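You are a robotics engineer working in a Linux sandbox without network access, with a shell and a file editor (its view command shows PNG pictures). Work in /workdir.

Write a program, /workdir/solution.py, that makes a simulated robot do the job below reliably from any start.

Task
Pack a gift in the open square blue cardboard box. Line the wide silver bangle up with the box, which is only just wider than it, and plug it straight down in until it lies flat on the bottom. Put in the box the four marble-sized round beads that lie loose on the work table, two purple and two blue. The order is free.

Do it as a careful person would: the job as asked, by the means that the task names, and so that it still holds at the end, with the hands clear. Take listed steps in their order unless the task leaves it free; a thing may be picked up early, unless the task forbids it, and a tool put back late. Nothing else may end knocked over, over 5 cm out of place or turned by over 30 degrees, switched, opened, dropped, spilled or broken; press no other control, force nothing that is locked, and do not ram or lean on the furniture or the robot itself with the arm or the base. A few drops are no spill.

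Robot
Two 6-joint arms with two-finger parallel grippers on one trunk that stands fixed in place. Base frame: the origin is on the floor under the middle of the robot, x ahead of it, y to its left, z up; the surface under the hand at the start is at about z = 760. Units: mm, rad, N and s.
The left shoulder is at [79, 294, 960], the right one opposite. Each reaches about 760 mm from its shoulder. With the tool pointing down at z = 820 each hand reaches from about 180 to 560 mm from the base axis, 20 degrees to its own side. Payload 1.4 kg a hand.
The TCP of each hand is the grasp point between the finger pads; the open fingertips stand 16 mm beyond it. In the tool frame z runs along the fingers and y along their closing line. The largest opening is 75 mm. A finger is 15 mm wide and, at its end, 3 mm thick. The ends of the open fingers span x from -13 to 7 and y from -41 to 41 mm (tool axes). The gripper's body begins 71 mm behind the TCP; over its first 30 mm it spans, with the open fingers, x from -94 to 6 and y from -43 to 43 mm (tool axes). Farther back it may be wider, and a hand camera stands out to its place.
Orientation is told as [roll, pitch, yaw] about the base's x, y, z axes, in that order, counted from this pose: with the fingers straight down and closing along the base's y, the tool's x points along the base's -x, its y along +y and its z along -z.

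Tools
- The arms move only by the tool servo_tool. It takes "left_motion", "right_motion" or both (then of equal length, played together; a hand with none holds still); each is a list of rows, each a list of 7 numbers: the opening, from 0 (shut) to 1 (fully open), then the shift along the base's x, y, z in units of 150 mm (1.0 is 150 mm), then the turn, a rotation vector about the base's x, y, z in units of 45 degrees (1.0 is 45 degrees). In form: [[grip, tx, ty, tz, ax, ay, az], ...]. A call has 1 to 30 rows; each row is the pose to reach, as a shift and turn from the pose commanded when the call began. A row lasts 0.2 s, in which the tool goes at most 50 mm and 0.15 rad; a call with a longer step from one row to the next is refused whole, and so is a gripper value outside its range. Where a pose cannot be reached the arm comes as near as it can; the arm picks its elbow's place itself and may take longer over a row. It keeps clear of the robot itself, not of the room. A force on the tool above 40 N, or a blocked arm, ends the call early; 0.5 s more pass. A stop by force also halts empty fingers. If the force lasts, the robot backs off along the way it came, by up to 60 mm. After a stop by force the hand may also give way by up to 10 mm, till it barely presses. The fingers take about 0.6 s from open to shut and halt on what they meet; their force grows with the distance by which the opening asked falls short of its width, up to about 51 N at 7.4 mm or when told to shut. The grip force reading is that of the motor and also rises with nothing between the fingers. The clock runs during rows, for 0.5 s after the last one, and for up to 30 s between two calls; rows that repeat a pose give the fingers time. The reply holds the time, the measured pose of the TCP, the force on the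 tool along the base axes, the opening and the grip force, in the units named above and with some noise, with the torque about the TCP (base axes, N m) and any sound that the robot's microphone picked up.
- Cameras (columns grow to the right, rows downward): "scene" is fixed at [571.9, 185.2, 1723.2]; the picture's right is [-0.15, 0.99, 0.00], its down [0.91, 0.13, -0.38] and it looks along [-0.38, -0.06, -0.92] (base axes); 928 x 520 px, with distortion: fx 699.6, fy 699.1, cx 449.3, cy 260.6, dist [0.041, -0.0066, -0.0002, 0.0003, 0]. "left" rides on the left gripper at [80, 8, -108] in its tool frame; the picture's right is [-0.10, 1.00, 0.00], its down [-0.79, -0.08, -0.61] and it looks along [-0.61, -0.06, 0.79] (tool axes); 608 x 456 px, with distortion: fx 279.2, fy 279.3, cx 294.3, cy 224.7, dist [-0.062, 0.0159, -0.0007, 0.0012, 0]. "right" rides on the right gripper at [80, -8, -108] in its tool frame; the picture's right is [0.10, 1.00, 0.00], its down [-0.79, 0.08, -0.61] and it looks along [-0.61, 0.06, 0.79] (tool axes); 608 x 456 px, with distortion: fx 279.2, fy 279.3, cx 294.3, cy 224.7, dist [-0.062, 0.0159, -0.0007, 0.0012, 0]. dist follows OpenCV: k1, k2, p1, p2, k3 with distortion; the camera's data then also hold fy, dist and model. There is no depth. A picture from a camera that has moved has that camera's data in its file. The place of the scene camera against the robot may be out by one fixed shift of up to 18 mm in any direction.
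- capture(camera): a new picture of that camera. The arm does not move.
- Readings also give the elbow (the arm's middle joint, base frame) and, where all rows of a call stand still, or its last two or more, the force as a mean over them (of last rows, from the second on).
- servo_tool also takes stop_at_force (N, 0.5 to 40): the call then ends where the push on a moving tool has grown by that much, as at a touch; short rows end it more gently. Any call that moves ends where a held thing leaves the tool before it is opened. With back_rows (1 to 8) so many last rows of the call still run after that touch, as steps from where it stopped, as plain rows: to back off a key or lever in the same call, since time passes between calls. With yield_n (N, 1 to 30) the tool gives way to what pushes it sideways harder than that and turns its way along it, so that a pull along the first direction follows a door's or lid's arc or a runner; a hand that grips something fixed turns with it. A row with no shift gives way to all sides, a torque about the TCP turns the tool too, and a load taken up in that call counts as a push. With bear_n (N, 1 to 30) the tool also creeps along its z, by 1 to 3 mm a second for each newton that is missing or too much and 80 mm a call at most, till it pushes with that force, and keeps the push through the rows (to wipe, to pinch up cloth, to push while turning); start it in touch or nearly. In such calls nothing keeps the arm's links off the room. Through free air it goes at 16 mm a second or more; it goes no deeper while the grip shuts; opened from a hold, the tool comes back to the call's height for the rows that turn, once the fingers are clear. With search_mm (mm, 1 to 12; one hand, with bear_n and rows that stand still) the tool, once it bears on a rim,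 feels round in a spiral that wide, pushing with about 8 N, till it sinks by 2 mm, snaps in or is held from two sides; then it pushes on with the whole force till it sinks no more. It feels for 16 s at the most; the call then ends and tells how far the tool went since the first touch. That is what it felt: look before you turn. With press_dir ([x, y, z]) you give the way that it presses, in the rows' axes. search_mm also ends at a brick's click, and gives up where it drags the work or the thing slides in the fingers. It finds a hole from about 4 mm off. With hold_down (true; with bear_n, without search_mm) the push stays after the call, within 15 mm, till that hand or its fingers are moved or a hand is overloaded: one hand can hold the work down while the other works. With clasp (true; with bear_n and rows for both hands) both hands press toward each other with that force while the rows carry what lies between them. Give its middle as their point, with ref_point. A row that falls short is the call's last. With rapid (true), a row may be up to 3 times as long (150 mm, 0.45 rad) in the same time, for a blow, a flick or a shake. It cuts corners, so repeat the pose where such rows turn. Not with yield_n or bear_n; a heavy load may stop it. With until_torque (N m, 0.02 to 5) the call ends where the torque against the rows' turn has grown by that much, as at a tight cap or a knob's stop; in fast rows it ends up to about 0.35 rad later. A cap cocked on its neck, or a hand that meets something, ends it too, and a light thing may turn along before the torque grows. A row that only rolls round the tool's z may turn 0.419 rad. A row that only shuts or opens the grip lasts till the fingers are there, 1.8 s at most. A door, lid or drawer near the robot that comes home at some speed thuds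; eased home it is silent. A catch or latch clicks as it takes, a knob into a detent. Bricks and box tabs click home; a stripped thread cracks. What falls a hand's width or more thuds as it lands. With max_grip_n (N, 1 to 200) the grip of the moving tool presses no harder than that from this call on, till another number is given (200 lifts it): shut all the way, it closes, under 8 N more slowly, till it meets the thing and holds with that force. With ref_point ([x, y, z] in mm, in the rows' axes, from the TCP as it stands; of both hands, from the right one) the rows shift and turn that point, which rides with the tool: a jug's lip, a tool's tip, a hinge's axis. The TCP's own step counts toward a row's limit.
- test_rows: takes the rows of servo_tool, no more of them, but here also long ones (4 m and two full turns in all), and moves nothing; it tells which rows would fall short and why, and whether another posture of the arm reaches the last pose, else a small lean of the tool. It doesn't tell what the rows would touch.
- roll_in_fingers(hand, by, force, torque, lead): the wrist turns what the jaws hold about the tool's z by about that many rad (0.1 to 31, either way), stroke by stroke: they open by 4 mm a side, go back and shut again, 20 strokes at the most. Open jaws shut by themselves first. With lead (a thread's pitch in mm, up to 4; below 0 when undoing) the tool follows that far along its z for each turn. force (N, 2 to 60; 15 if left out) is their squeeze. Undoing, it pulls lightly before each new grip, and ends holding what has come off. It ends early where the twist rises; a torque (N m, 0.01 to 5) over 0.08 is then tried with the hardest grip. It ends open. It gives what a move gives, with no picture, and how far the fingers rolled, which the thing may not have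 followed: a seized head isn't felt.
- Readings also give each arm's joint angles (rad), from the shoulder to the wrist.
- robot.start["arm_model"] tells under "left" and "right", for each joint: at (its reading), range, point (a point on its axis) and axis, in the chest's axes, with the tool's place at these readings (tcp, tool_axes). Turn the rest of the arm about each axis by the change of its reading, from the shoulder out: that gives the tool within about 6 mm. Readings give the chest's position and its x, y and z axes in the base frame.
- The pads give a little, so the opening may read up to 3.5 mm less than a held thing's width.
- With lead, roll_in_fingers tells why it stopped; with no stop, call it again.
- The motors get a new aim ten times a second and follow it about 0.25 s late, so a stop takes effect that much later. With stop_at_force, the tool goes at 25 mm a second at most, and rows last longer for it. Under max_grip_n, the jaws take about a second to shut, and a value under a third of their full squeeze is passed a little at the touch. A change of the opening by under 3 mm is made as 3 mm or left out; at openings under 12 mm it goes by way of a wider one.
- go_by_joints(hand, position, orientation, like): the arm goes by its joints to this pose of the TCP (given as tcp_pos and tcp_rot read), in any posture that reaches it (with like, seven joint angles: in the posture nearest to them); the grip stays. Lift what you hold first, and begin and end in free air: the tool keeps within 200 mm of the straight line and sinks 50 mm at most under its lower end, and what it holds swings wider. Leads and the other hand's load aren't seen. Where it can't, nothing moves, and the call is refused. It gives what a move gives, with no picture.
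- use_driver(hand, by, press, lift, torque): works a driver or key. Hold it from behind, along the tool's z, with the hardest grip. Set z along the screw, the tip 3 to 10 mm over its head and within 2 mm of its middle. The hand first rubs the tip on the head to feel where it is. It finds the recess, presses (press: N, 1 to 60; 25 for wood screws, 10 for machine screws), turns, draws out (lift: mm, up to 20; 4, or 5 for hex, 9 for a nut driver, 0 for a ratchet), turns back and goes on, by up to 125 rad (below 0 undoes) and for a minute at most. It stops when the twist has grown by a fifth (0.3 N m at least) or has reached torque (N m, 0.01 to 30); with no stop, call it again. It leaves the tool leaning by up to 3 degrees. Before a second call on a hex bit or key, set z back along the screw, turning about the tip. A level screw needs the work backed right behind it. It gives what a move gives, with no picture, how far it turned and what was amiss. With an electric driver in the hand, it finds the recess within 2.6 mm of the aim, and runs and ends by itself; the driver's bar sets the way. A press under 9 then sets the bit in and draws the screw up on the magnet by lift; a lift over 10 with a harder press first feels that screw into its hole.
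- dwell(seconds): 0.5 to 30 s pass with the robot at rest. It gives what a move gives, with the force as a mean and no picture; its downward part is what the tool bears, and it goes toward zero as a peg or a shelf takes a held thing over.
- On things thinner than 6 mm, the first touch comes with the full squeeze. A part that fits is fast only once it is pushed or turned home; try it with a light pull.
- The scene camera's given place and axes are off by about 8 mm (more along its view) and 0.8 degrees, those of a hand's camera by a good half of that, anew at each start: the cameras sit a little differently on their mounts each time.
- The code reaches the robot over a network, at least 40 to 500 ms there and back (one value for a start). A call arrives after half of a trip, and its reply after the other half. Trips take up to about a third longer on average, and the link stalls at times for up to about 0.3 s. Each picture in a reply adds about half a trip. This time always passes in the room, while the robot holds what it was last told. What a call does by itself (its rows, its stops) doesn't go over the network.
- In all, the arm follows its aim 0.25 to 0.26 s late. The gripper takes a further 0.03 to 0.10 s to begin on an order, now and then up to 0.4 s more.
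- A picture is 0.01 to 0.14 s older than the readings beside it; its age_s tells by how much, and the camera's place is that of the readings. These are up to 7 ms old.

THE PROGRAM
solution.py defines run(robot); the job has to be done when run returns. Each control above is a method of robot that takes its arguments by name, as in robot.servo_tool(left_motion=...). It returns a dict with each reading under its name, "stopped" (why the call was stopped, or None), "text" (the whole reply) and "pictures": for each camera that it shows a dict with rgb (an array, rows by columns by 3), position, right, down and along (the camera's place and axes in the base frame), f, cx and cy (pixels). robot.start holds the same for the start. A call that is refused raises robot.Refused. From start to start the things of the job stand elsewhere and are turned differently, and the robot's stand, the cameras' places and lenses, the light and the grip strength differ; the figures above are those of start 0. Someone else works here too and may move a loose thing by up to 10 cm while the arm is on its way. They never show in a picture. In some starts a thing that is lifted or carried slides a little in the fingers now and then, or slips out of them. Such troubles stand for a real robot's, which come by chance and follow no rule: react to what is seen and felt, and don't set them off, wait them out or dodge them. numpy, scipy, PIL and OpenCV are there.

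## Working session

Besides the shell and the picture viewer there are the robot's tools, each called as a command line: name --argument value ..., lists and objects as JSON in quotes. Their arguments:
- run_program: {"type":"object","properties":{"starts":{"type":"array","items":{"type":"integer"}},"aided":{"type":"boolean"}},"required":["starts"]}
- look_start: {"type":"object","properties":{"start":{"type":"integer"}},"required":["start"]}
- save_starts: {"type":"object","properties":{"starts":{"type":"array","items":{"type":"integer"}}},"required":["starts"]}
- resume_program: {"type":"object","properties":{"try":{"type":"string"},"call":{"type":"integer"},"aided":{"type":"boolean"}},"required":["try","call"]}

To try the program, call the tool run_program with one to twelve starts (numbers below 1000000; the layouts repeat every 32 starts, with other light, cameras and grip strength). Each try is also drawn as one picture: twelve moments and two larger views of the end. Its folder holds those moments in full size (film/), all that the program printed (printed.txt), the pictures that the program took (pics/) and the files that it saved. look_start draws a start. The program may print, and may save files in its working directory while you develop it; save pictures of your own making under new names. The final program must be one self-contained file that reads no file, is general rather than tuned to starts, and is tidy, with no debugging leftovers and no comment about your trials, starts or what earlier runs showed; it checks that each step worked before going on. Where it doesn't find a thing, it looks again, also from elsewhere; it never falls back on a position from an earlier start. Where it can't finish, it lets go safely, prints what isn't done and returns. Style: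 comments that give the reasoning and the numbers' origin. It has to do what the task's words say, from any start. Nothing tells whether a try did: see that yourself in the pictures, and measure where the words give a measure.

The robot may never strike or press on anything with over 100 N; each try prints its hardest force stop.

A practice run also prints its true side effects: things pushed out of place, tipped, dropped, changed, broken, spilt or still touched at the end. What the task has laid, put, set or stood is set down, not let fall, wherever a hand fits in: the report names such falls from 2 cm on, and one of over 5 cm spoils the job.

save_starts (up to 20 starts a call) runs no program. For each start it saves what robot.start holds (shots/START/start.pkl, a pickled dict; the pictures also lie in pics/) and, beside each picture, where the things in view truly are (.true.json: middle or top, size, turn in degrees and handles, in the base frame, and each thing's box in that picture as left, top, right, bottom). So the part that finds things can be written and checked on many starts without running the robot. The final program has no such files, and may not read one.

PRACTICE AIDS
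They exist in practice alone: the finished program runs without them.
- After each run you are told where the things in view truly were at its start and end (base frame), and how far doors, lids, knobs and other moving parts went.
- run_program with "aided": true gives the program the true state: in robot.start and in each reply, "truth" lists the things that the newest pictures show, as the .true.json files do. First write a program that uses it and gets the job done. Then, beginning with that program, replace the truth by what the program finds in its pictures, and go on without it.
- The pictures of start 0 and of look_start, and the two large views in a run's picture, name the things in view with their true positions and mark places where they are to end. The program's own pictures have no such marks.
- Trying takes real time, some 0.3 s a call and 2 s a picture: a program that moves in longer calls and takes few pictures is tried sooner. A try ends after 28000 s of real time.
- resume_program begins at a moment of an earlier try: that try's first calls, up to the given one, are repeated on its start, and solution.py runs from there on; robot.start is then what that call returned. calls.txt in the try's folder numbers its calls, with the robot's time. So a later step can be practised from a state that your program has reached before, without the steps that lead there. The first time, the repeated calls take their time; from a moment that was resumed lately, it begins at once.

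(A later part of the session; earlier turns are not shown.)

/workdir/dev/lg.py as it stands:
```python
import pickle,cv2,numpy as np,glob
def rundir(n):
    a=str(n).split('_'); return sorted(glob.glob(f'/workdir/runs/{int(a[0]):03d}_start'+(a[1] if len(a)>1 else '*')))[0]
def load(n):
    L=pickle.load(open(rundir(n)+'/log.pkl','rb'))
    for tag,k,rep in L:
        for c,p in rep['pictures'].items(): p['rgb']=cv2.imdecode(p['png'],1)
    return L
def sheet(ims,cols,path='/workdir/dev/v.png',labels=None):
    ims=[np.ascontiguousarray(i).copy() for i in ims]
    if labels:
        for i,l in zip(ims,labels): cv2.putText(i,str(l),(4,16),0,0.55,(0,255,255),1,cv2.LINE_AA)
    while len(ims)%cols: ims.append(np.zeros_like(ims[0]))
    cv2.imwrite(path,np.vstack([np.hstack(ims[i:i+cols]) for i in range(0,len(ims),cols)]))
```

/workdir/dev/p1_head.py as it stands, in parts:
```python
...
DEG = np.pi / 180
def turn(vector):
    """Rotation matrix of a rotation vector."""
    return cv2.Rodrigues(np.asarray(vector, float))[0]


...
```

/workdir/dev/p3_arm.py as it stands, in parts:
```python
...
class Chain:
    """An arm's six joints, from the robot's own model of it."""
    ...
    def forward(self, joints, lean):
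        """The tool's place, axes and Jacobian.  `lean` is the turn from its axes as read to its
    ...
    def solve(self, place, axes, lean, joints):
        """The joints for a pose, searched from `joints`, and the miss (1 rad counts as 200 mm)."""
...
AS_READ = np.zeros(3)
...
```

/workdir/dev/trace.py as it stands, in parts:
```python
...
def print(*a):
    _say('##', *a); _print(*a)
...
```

View /workdir/dev/v.png

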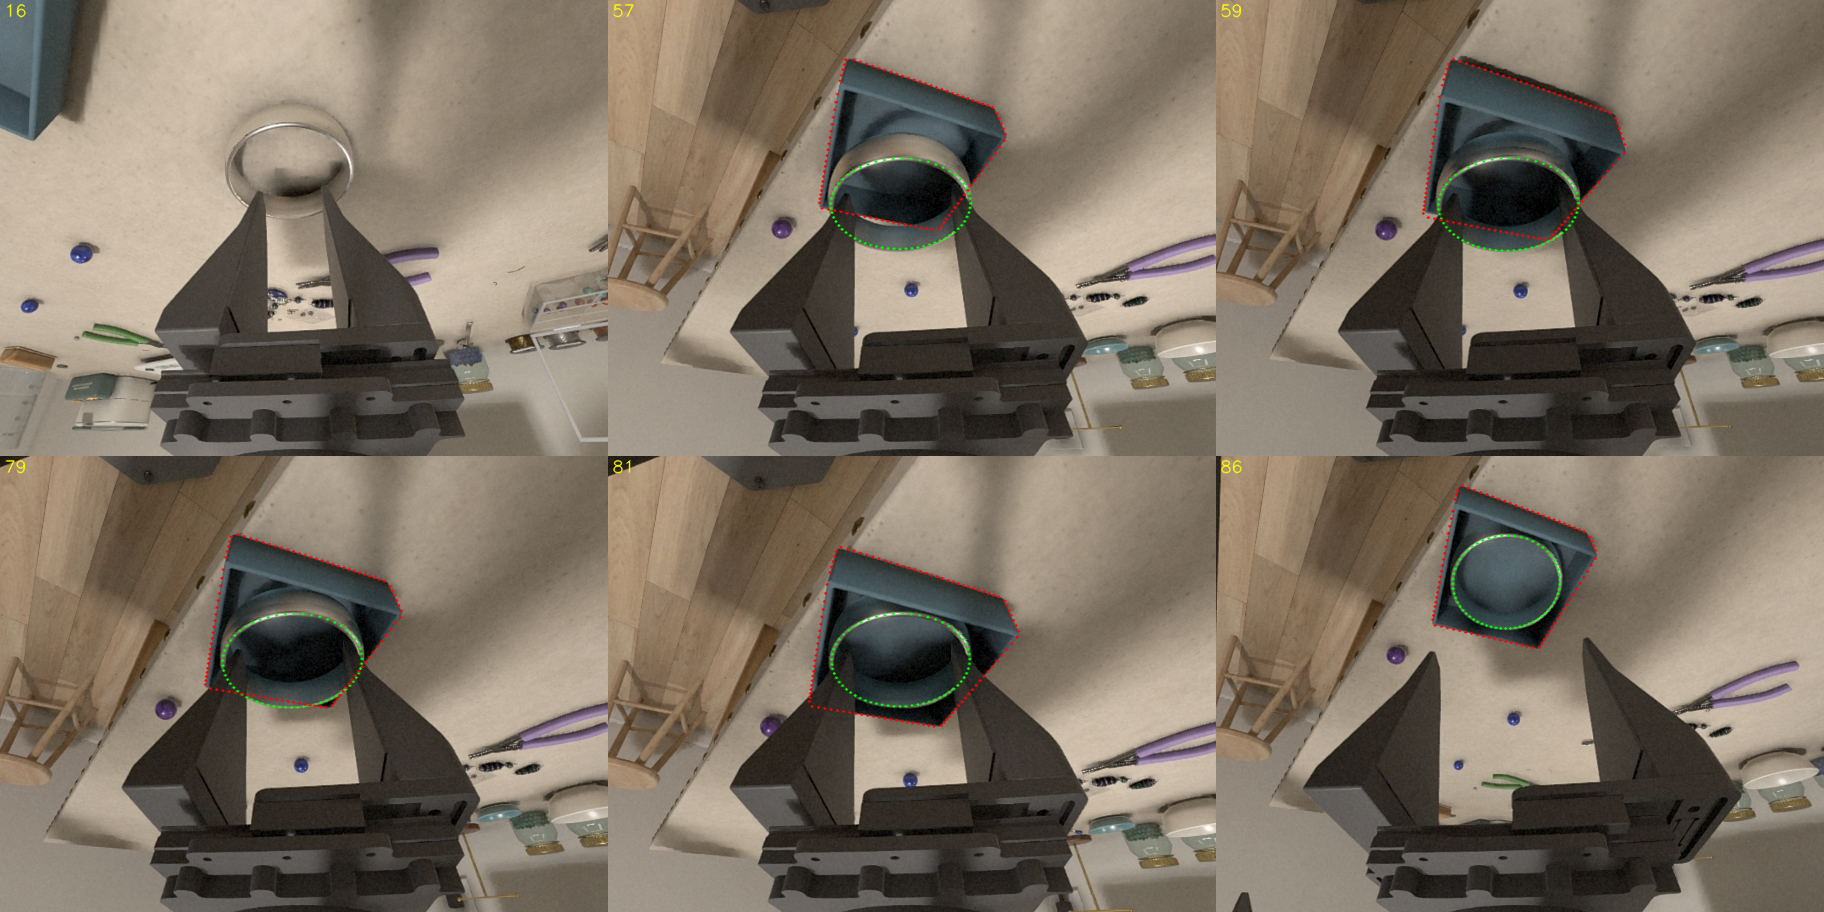

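```bash
cd /workdir/dev; python3 show.py 10 89 93 98 -n 3 -z 4 230 110 370 250; cat > j3.py <<'EOF'
"""per-joint command vs reading, from a trace log"""
import sys,pickle
from lg import rundir
exec(open('p1_head.py').read()+open('p2_vision.py').read()+open('p3_arm.py').read())
np.set_printoptions(precision=1,suppress=True,linewidth=220)
def series(run,side):
    L=pickle.load(open(rundir(run)+'/trace.pkl','rb'))['log']; st=L[0][1]; ch=Chain(st,side)
    def read(r):
        j=np.array(r[f'{side}_joint angles'])[ch.used]; return ch.solve(np.array(r[f'{side}_tcp_pos']),ch.forward(j,AS_READ)[1],AS_READ,j)[0]
    q=read(st); c=q.copy(); out=[]
    for e in L[1:]:
        if e[0]!='servo_tool' or f'{side}_motion' not in e[2]: continue
        p,A,_=ch.forward(c,AS_READ); cs=[c]
        for r in e[2][f'{side}_motion']: cs.append(ch.solve(p+150*np.array(r[1:4]),turn(np.array(r[4:])*45*DEG)@A,AS_READ,cs[-1])[0])
        q2=read(e[3]); out.append(dict(n=e[1],c0=c,c=cs[-1],cs=cs,q0=q,q=q2,stop=e[3]['stopped'],F=e[3][f'{side}_force'],t=e[3]['t'],ch=ch)); q=q2; c=q if e[3]['stopped'] else cs[-1]
    return out
if __name__=='__main__':
    for o in series(sys.argv[1],sys.argv[2]):
        if int(sys.argv[3])<=o['n']<=int(sys.argv[4]):
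            f=lambda v:' '.join('%6.1f'%x for x in v*1000)
            print('%3d dc'%o['n'],f(o['c']-o['c0']),' dq',f(o['q']-o['q0']),' c-q',f(o['c']-o['q']),'STOP' if o['stop'] else '')
EOF
python3 j3.py 10 left 1 80
```

```text
  1 dc -1154.8   -2.5  120.1 -108.4  -11.7 -282.0  dq -1151.2  -17.0  144.1 -117.1   -7.0 -274.2  c-q   -3.7   14.5  -24.0    8.8   -4.7   -7.9 
  5 dc    0.0    0.0    0.0    0.0    0.0    0.0  dq    0.2   -2.1    2.2   -2.1   -0.0    0.2  c-q   -3.8   16.6  -26.2   10.8   -4.7   -8.1 
  6 dc 1603.0   23.3  382.0 -684.3   -2.3   -7.7  dq 1593.8   30.4  363.1 -661.5  -11.2  -14.1  c-q    5.3    9.5   -7.3  -12.0    4.2   -1.6 
  8 dc    0.0    0.0    0.0    0.0    0.0    0.0  dq    1.4    0.6   -0.8    0.2    0.4   -0.6  c-q    3.9    8.8   -6.5  -12.1    3.9   -1.0 
  9 dc  -22.9   -0.5   -9.0   51.8   -9.0   10.1  dq  -14.7    1.9   -8.9   34.0   -5.2    8.3  c-q   -4.3    6.5   -6.7    5.7    0.1    0.8 
 12 dc -342.2  309.5 -378.7   69.6   10.6    3.0  dq -342.9  308.9 -384.7   74.8    8.8    4.2  c-q   -3.6    7.0   -0.7    0.4    1.9   -0.4 
 14 dc    0.0    0.0    0.0    0.0    0.0    0.0  dq   -0.2    3.7   -6.2    1.6    2.0   -0.2  c-q   -3.4    3.4    5.5   -1.1   -0.0   -0.2 
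 15 dc    5.8   65.7   44.1 -101.6  -10.4  -11.0  dq    1.1   54.3   48.5 -102.8   -5.8   -4.0  c-q    1.3   14.8    1.1    0.1   -4.7   -7.2 
 17 dc   -0.6  -61.7  -31.3   55.6    0.7    0.0  dq   -0.9  -36.6  -12.6   44.2   -3.2   -4.9  c-q    1.6  -10.3  -17.6   11.5   -0.8   -2.3 
 18 dc -1246.5 -304.6  -45.9  645.4   10.3   11.2  dq -1240.3 -329.1  -48.0  649.1   12.3    9.7  c-q   -4.6   14.1  -15.5    7.8   -2.8   -0.9 
 21 dc    0.0    0.0    0.0    0.0    0.0    0.0  dq   -3.0    2.4   -2.6    0.2   -2.0   -3.0  c-q   -1.5   11.7  -12.9    7.6   -0.7    2.2 
 22 dc 1604.3   25.7  376.8 -673.0  -13.3   -2.4  dq 1604.6   25.6  377.6 -663.2  -14.7    6.6  c-q   -1.9   11.9  -13.7   -2.2    0.7   -6.8 
 25 dc -358.4  274.1 -337.6   68.4   14.5   -8.4  dq -363.6  278.4 -344.0   60.7    9.9  -18.5  c-q    3.3    7.6   -7.3    5.5    5.3    3.3 
 26 dc   13.2  -29.3   19.7   -7.3    0.3   21.2  dq   12.6  -10.1   11.3   -2.2    3.9   18.6  c-q    3.9  -11.6    1.1    0.4    1.8    5.9 
 28 dc    0.0    0.0    0.0    0.0    0.0    0.0  dq    1.4   -0.0    1.3   -0.3    1.1    0.3  c-q    2.5  -11.6   -0.2    0.7    0.7    5.5 
 29 dc   -6.4   96.9   16.7  -89.3   -9.9  -10.6  dq   -3.6   76.4   11.3  -80.7   -7.1   -5.6  c-q   -0.3    9.0    5.1   -7.9   -2.1    0.5 
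 30 dc   -0.3   -4.4  -16.6   -1.2    9.7   10.2  dq   -0.2   -0.2   -8.4   -7.4    6.0    6.8  c-q   -0.4    4.8   -3.1   -1.7    1.7    3.8 
 31 dc   -0.1   -1.6   17.6    9.8   -9.9  -11.3  dq   -0.7    1.8   15.6    2.5   -7.1   -7.6  c-q    0.1    1.3   -1.1    5.6   -1.1    0.1 
 32 dc   -0.1  -20.8  -23.8   -0.1   12.2   11.4  dq    1.4   -3.5  -16.9    6.4    7.9    6.4  c-q   -1.4  -16.0   -8.1   -0.9    3.2    5.0 
 34 dc    1.1  -27.1  -27.8   52.5    0.0   -0.0  dq    0.5  -30.2  -24.2   40.4    0.1    4.5  c-q   -0.8  -12.8  -11.6   11.2    3.1    0.5 
 35 dc -1251.6 -320.2  -15.6  637.9   -9.7  -19.7  dq -1247.8 -341.6  -18.9  642.4   -6.8  -12.8  c-q   -4.7    8.5   -8.4    6.6    0.2   -6.4 
 38 dc    0.0    0.0    0.0    0.0    0.0    0.0  dq    0.8    1.3   -2.1    0.7    2.0    1.8  c-q   -5.4    7.2   -6.3    5.9   -1.8   -8.2 
 39 dc 1610.7   31.5  370.9 -673.9    4.3   14.6  dq 1602.9   29.2  378.8 -669.0   -0.2    8.9  c-q    2.3    9.4  -14.2    1.0    2.7   -2.5 
 42 dc -362.4  276.7 -346.3   80.2   -6.6  -11.8  dq -359.4  272.3 -348.1   69.8    2.1  -13.4  c-q   -0.7   13.9  -12.5   11.4   -6.1   -0.8 
 44 dc    0.0    0.0    0.0    0.0    0.0    0.0  dq    0.8   -0.0   -0.4    0.4    2.2    2.8  c-q   -1.5   13.9  -12.1   11.0   -8.3   -3.6 
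 45 dc   -4.3   68.3   38.9  -99.0   -2.2   -3.0  dq   -3.4   68.8   19.6  -79.3   -4.3   -1.4  c-q   -2.5   13.4    7.2   -8.6   -6.1   -5.2 
 47 dc   -1.6   46.0   30.5  -77.5   -1.1   -1.3  dq    0.1   49.3   29.0  -77.3    0.0    0.1  c-q   -4.2   10.1    8.6   -8.8   -7.3   -6.7 
 49 dc    0.0    0.0    0.0    0.0    0.0    0.0  dq    0.2   -0.9    2.2   -4.3    0.0    0.2  c-q   -4.4   11.0    6.4   -4.4   -7.3   -6.9 
 50 dc    1.0 -106.5  -63.7  135.8   -0.4    1.2  dq   -1.5  -70.0  -51.0  133.0   -3.1   -2.5  c-q   -1.9  -25.5   -6.4   -1.7   -4.7   -3.1 
 52 dc  337.2 -279.7  426.8 -126.8  -26.2   -4.9  dq  333.4 -288.4  422.6 -130.2  -24.5   -6.7  c-q    2.0  -16.7   -2.2    1.8   -6.3   -1.3 
 54 dc    3.2   35.7   34.0  -66.0   18.4   12.2  dq    4.8   14.7   34.1  -59.8   11.0   10.8  c-q    0.4    4.3   -2.3   -4.5    1.1    0.0 
 55 dc   -7.9  -27.4  -22.0   -2.4  -11.5  -14.0  dq   -6.8   -3.6  -13.1   -5.2   -6.4  -10.8  c-q   -0.7  -19.5  -11.2   -1.6   -3.9   -3.2 
 56 dc    7.1    2.2   17.7   10.2   10.1   11.3  dq    3.3   -5.4    4.3   10.1    1.8    1.3  c-q    3.1  -11.9    2.2   -1.5    4.3    6.7 
 58 dc   -8.1   69.4   23.8  -79.8   -6.6   -0.9  dq    0.7   23.2    9.5  -52.8   -6.9    2.6  c-q   -5.7   34.2   16.5  -28.5    4.5    3.2 STOP
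 60 dc   16.9   21.3  -73.3  106.1   33.8   15.2  dq   10.2   17.4  -58.1  103.7   32.5    9.1  c-q    6.8    3.9  -15.3    2.4    1.3    6.0 
 61 dc    3.0  -32.4   -6.1  -11.3  -11.4    0.9  dq    3.2  -11.0  -13.7    2.7   -4.1    2.2  c-q    6.5  -17.5   -7.6  -11.6   -5.9    4.7 
 62 dc    8.2  -17.2  -13.4   52.0   29.1    2.4  dq    9.5  -23.5   -3.1   33.6   18.9    2.5  c-q    5.3  -11.2  -17.9    6.8    4.3    4.7 
 64 dc  -15.7   -7.8   89.1 -102.6  -14.3  -18.6  dq   -6.8   -3.9   69.4  -81.5   -2.9  -11.8  c-q   -3.6  -15.1    1.8  -14.4   -7.1   -2.1 
 66 dc  -12.8   32.6  -19.0   -0.3  -15.2   -7.6  dq  -13.0   17.5   -8.0   -0.5   -8.8   -7.0  c-q   -3.4    0.0   -9.2  -14.1  -13.5   -2.7 
 68 dc    1.1    7.1  -11.1   21.6   -0.4   11.4  dq   -4.2    9.0  -13.7   15.7   -5.3    3.8  c-q    1.9   -1.9   -6.6   -8.3   -8.7    4.9 
 70 dc   13.8  -22.8   -6.0    6.9   21.7    3.2  dq    5.1   -5.2   -2.9    1.1    7.0    0.1  c-q   10.5  -19.5   -9.7   -2.6    6.0    8.0 
 72 dc    6.1   26.8   -1.9    1.8    5.1    4.6  dq   16.9    8.0   -4.6    5.6   16.2    9.9  c-q   -0.3   -0.8   -7.0   -6.3   -5.1    2.7 
 74 dc   -6.5  -28.4   19.9  -11.6   -7.8  -10.3  dq   -4.5   -6.4    4.2   -2.8   -6.1   -2.5  c-q   -2.3  -22.8    8.7  -15.1   -6.8   -5.1 
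 76 dc   -9.1   -3.8    4.4   -5.7  -12.8   -5.6  dq   -7.0   -8.5    9.8  -10.3   -8.0   -5.0  c-q   -4.4  -18.1    3.2  -10.5  -11.7   -5.7 
 78 dc   -1.1   64.2   27.8  -69.3    0.9   -1.1  dq   -3.3   30.2   21.8  -46.0   -0.1   -2.2  c-q   -2.2   15.9    9.1  -33.7  -10.7   -4.6 
 80 dc    3.8  147.8   51.9 -201.7   -0.0    8.8  dq   -1.8   35.5   12.6  -35.1   -6.0   -1.8  c-q    3.4  128.1   48.4 -200.3   -4.7    6.0 STOP
```

View /workdir/dev/v.png

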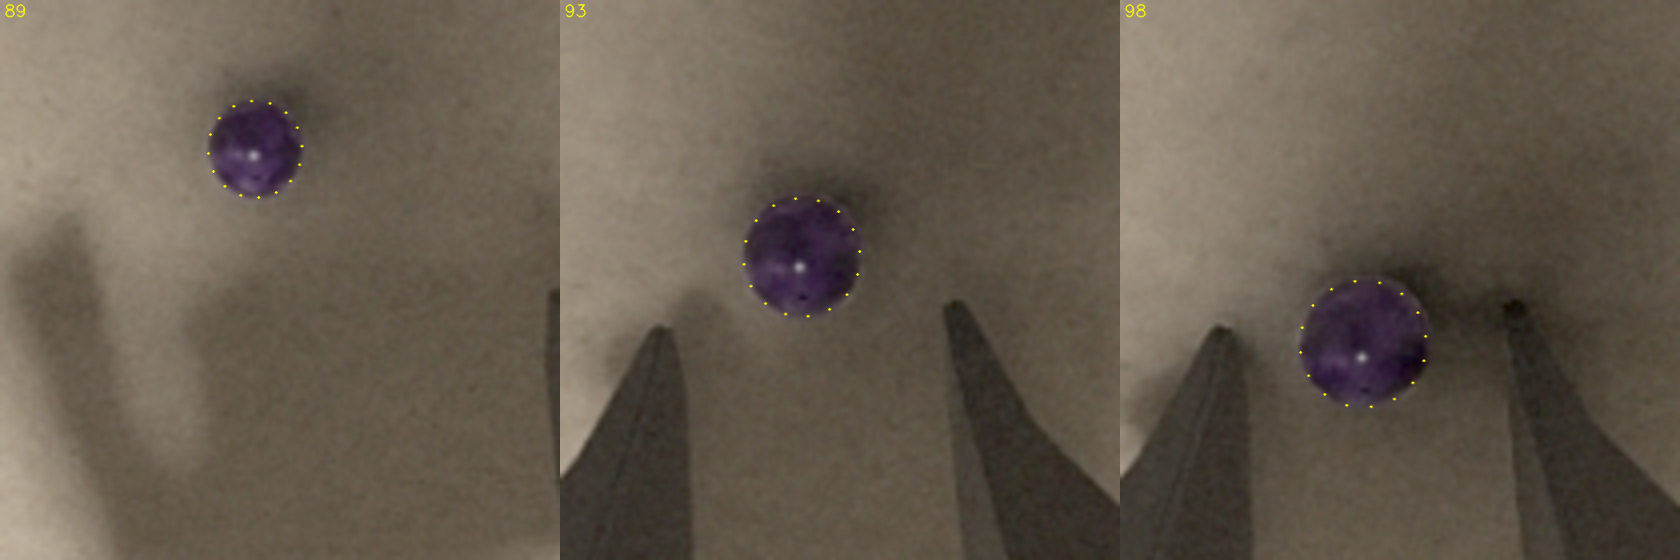

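```bash
cd /workdir; grep -n "opening 0" runs/010_start0/trace.txt | head; n=$(grep -n "opening 0" runs/010_start0/trace.txt | head -1 | cut -d: -f1); sed -n "$((n-3)),\$p" runs/010_start0/trace.txt | grep -v "^ *File\|^  *[a-z~^]*[.(]" | cut -c1-190 | head -60
```

```text
455:[330] t=403 l opening 0 -> 14.9 force 20.4 moved [3.1 0.6 0.5] F [-4.7, -0.3, 31.4]  
[328] t=398 l to [315.2 435.4 771.3] rpy [  0.  -15.   28.4] d [ 0.6  0.1 -3.3] err [-1.3 -0.3  2.5] [-0.2  0.3  0.1] F [-6.5, -2.1, 30.7] w 34.4  
[329] capture left
     find_beads Bead [314.9 434.8 760. ] [314.7 434.7 760.2] 0.56 (0.0s)
[330] t=403 l opening 0 -> 14.9 force 20.4 moved [3.1 0.6 0.5] F [-4.7, -0.3, 31.4]  
[331] t=405 l to [317.  435.7 814.3] rpy [  0.  -15.   28.4] d [ 0.  0. 40.] err [  5.8   3.4 -21.8] [ 0.9 -1.7 -0.1] F [0.3, 0.2, -3.1] w 14.7  
[332] t=406 l to [317.  435.7 814.3] rpy [  0.  -15.   28.4] d [-5.8 -3.4 21.8] err [ 1.4 -0.2 -4.3] [ 0.4 -0.6 -0.1] F [0.1, 1.3, -4.2] w 14.7  
[333] t=410 l to [293.6  98.6 820.3] rpy [ -0.  -15.  -40.8] d [ -24.8 -336.9   10.3] err [-0.8 -0.8 -2.9] [ 0.   0.9 -0.3] F [-2.3, 3.0, 0.0] w 14.7  
[334] t=412 l to [293.6  98.6 820.3] rpy [ -0.  -15.  -40.8] d [0.8 0.8 2.9] err [-0.4 -1.4 -1.6] [-0.3  0.4  0.2] F [2.8, -2.3, -1.6] w 14.7  
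[335] capture left
     fit_box Box [293.7  98.8 758.7] yaw 24.2 lean [-0.2  0.4] 1.00 (0.1s)
     find_beads Bead [274.7 -16.2 770.7] [276.5 -22.4 766.3] 0.77 | Bead [426.2 -29.  770.7] [428.  -30.6 769.6] 0.79 (0.0s)
[336] t=413 l to [281.  111.7 811.3] rpy [ -0.  -15.  -40.8] d [-12.2  14.5  -7.4] err [-0.6  0.1 -0.8] [ 0.1  0.1 -0.2] F [2.4, -2.7, -0.7] w 14.7  
[337] capture left
     fit_box Box [295.2 101.1 758.9] yaw 24.4 lean [0.3 0.3] 1.00 (0.1s)
[338] t=414 l to [283.  113.8 811.6] rpy [ -0.  -15.  -40.8] d [2.6 2.  1.1] err [ 0.4 -1.   0.5] [ 0.1 -0.1 -0.1] F [-0.4, 0.4, -2.2] w 14.7  
[339] capture left
     fit_box Box [295.2 100.8 759. ] yaw 24.2 lean [0.1 0. ] 1.00 (0.0s)
[340] t=418 l to [282.8 113.2 782.7] rpy [ -0.  -15.  -40.8] d [ -0.6   0.4 -29.4] err [-1.1  0.4 -1.8] [0.1 0.2 0.1] F [-0.9, -0.8, 3.0] w 14.7  
[341] t=419 l opening 22 -> 21.6 force 0.1 moved [-0.7 -0.7 -0.2] F [-0.5, -0.2, 1.8]  
[342] t=421 l to [281.  112.9 822.1] rpy [ -0.  -14.8 -40.4] d [ 0.   0.  41.4] err [ 1.2 -0.3  0. ] [-0.3 -0.2 -0. ] F [0.3, 0.0, -2.9] w 21.6  
[343] test every row is in reach
[344] t=423 l to [270.3 -13.7 831.8] rpy [  0.  -15.  -56.2] d [ -11.9 -126.3    9.7] err [-1.5  0.7 -2.3] [0.  0.2 0.3] F [-3.4, 6.5, -0.9] w 21.6  
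[345] capture left
     find_beads Bead [270.5 -16.8 767.1] [272.5 -20.3 761.6] 0.98 | Bead [425.2 -29.8 767.1] [424.8 -29.6 767.3] 1.00 (0.0s)
[346] t=424 l opening 34 -> 33.6 force 0.0 moved [ 0.8 -0.6  1. ] F [-1.8, 4.1, 0.3]  
[347] t=426 l to [271.1 -18.2 794.8] rpy [  0.  -15.  -56.2] d [  1.5  -4.6 -35.7] err [-1.1  1.4 -2.6] [ 0.4  0.3 -0.1] F [-2.8, 5.3, 3.3] w 33.6  
[348] t=427 l to [271.1 -18.2 794.8] rpy [  0.  -15.  -56.2] d [ 1.1 -1.4  2.6] err [ 0.9 -1.2 -0.3] [-0.1 -0.1  0.4] F [0.8, -0.4, -3.0] w 33.6  
[349] capture left
     find_beads Bead [273.7 -22.4 761.6] [274.7 -24.3 759.2] 0.69 | Bead [437.9 -36.4 761.6] [423.9 -29.5 769.1] 0.94 (0.0s)
[350] t=429 l to [273.4 -22.2 770.4] rpy [  0.  -15.  -56.2] d [  1.4  -2.8 -24.1] err [-2.3  1.   7. ] [ 0.2  0.2 -0. ] F [-0.3, 3.3, 8.4] w 33.6  
[351] t=430 l to [273.4 -22.2 770.4] rpy [  0.  -15.  -56.2] d [ 2.3 -1.  -7. ] err [-0.9  1.5  6.8] [ 0.3  0.2 -0.1] F [-0.4, 0.8, 7.7] w 33.6  
[352] t=431 l to [273.4 -22.2 770.4] rpy [  0.  -15.  -56.2] d [ 0.9 -1.5 -6.8] err [-1.3  1.2  6.6] [ 0.4  0.4 -0.1] F [-1.6, 2.1, 12.5] w 33.6  
[353] t=432 l to [273.4 -22.2 770.4] rpy [  0.  -15.  -56.2] d [ 1.3 -1.2 -6.6] err [-1.4  1.4  6.1] [ 0.3  0.4 -0.1] F [-5.2, 7.3, 16.6] w 33.6  
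[354] capture left
     find_beads Bead [274.2 -22.9 759.2] [274.2 -22.8 759.2] 0.46 | Bead [441.6 -36.8 759.2] [425.  -28.8 766.8] 0.77 (0.0s)
[355] t=434 l to [272.8 -20.8 770.4] rpy [  0.  -15.  -56.2] d [ 0.8  0.  -6.1] err [0.3 0.6 5.8] [0.3 0.5 0. ] F [-2.5, 3.8, 19.4] w 33.6  
[356] t=435 l to [272.8 -20.8 770.4] rpy [  0.  -15.  -56.2] d [-0.3 -0.6 -5.8] err [-1.2 -0.3  5.8] [-0.1  0.1 -0.2] F [-0.8, 3.9, 23.1] w 33.6  
[357] t=436 l to [272.8 -20.8 770.4] rpy [  0.  -15.  -56.2] d [ 1.2  0.3 -5.8] err [0.2 0.6 5.4] [-0.1  0.2  0. ] F [-3.8, 5.5, 24.1] w 33.6  
[358] t=437 l to [272.8 -20.8 770.4] rpy [  0.  -15.  -56.2] d [-0.2 -0.6 -5.4] err [-1.4 -0.5  5.2] [-0.1  0.1 -0.1] F [-2.4, 6.6, 27.2] w 33.6  
[359] capture left
     find_beads Bead [273.3 -22.9 759.2] [273.1 -22.4 759.6] 0.52 | Bead [439.1 -36.5 759.2] [423.3 -28.9 766.4] 0.88 (0.0s)
[360] t=439 l to [271.7 -20.4 770.9] rpy [  0.  -15.  -56.2] d [ 0.3  0.9 -4.7] err [ 0.9 -0.   4.5] [0.  0.2 0. ] F [-3.9, 6.3, 29.5] w 33.6  
[361] t=440 l to [271.7 -20.4 770.9] rpy [  0.  -15.  -56.2] d [-0.9  0.  -4.5] err [-0.4 -0.7  4. ] [-0.1  0.1 -0.2] F [-3.3, 5.8, 32.1] w 33.6  
[362] t=441 l to [271.7 -20.4 770.9] rpy [  0.  -15.  -56.2] d [ 0.4  0.7 -4. ] err [-1.   0.6  1.2] [ 0.3  0.4 -0. ] F [-3.7, 7.2, 33.2] w 33.6  
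[363] capture left
     find_beads Bead [428.  -29.6 759.6] [422.7 -27.1 762.1] 0.83 (0.0s)
## a bead isn't where it was seen
[364] t=443 l to [270.7 -19.8 814.6] rpy [ -0.2 -14.5 -56.1] d [ 0.   0.  42.5] err [  1.8  -1.3 -36.6] [-0.4 -0.4  0.2] F [2.0, -1.9, 3.2] w 33.6  
[365] t=444 l to [270.7 -19.8 814.6] rpy [ -0.2 -14.5 -56.1] d [-1.8  1.3 36.6] err [  2.2  -2.9 -16.4] [-1.  -1.5  0.1] F [0.5, 0.8, -2.2] w 33.6  
[366] t=446 l to [270.7 -19.8 814.6] rpy [ -0.2 -14.5 -56.1] d [-2.2  2.9 16.4] err [ 2.1  0.2 -2.3] [ 0.1 -0.6  0.3] F [0.0, 0.7, -2.0] w 33.6  
## the left arm refused a move: row 12 steps farther than a row can; nothing moved
## the left arm refused a move: row 12 steps farther than a row can; nothing moved
## the left arm refused a move: row 12 steps farther than a row can; nothing moved
## the left arm refused a move: row 12 steps farther than a row can; nothing moved
Traceback (most recent call last):
```

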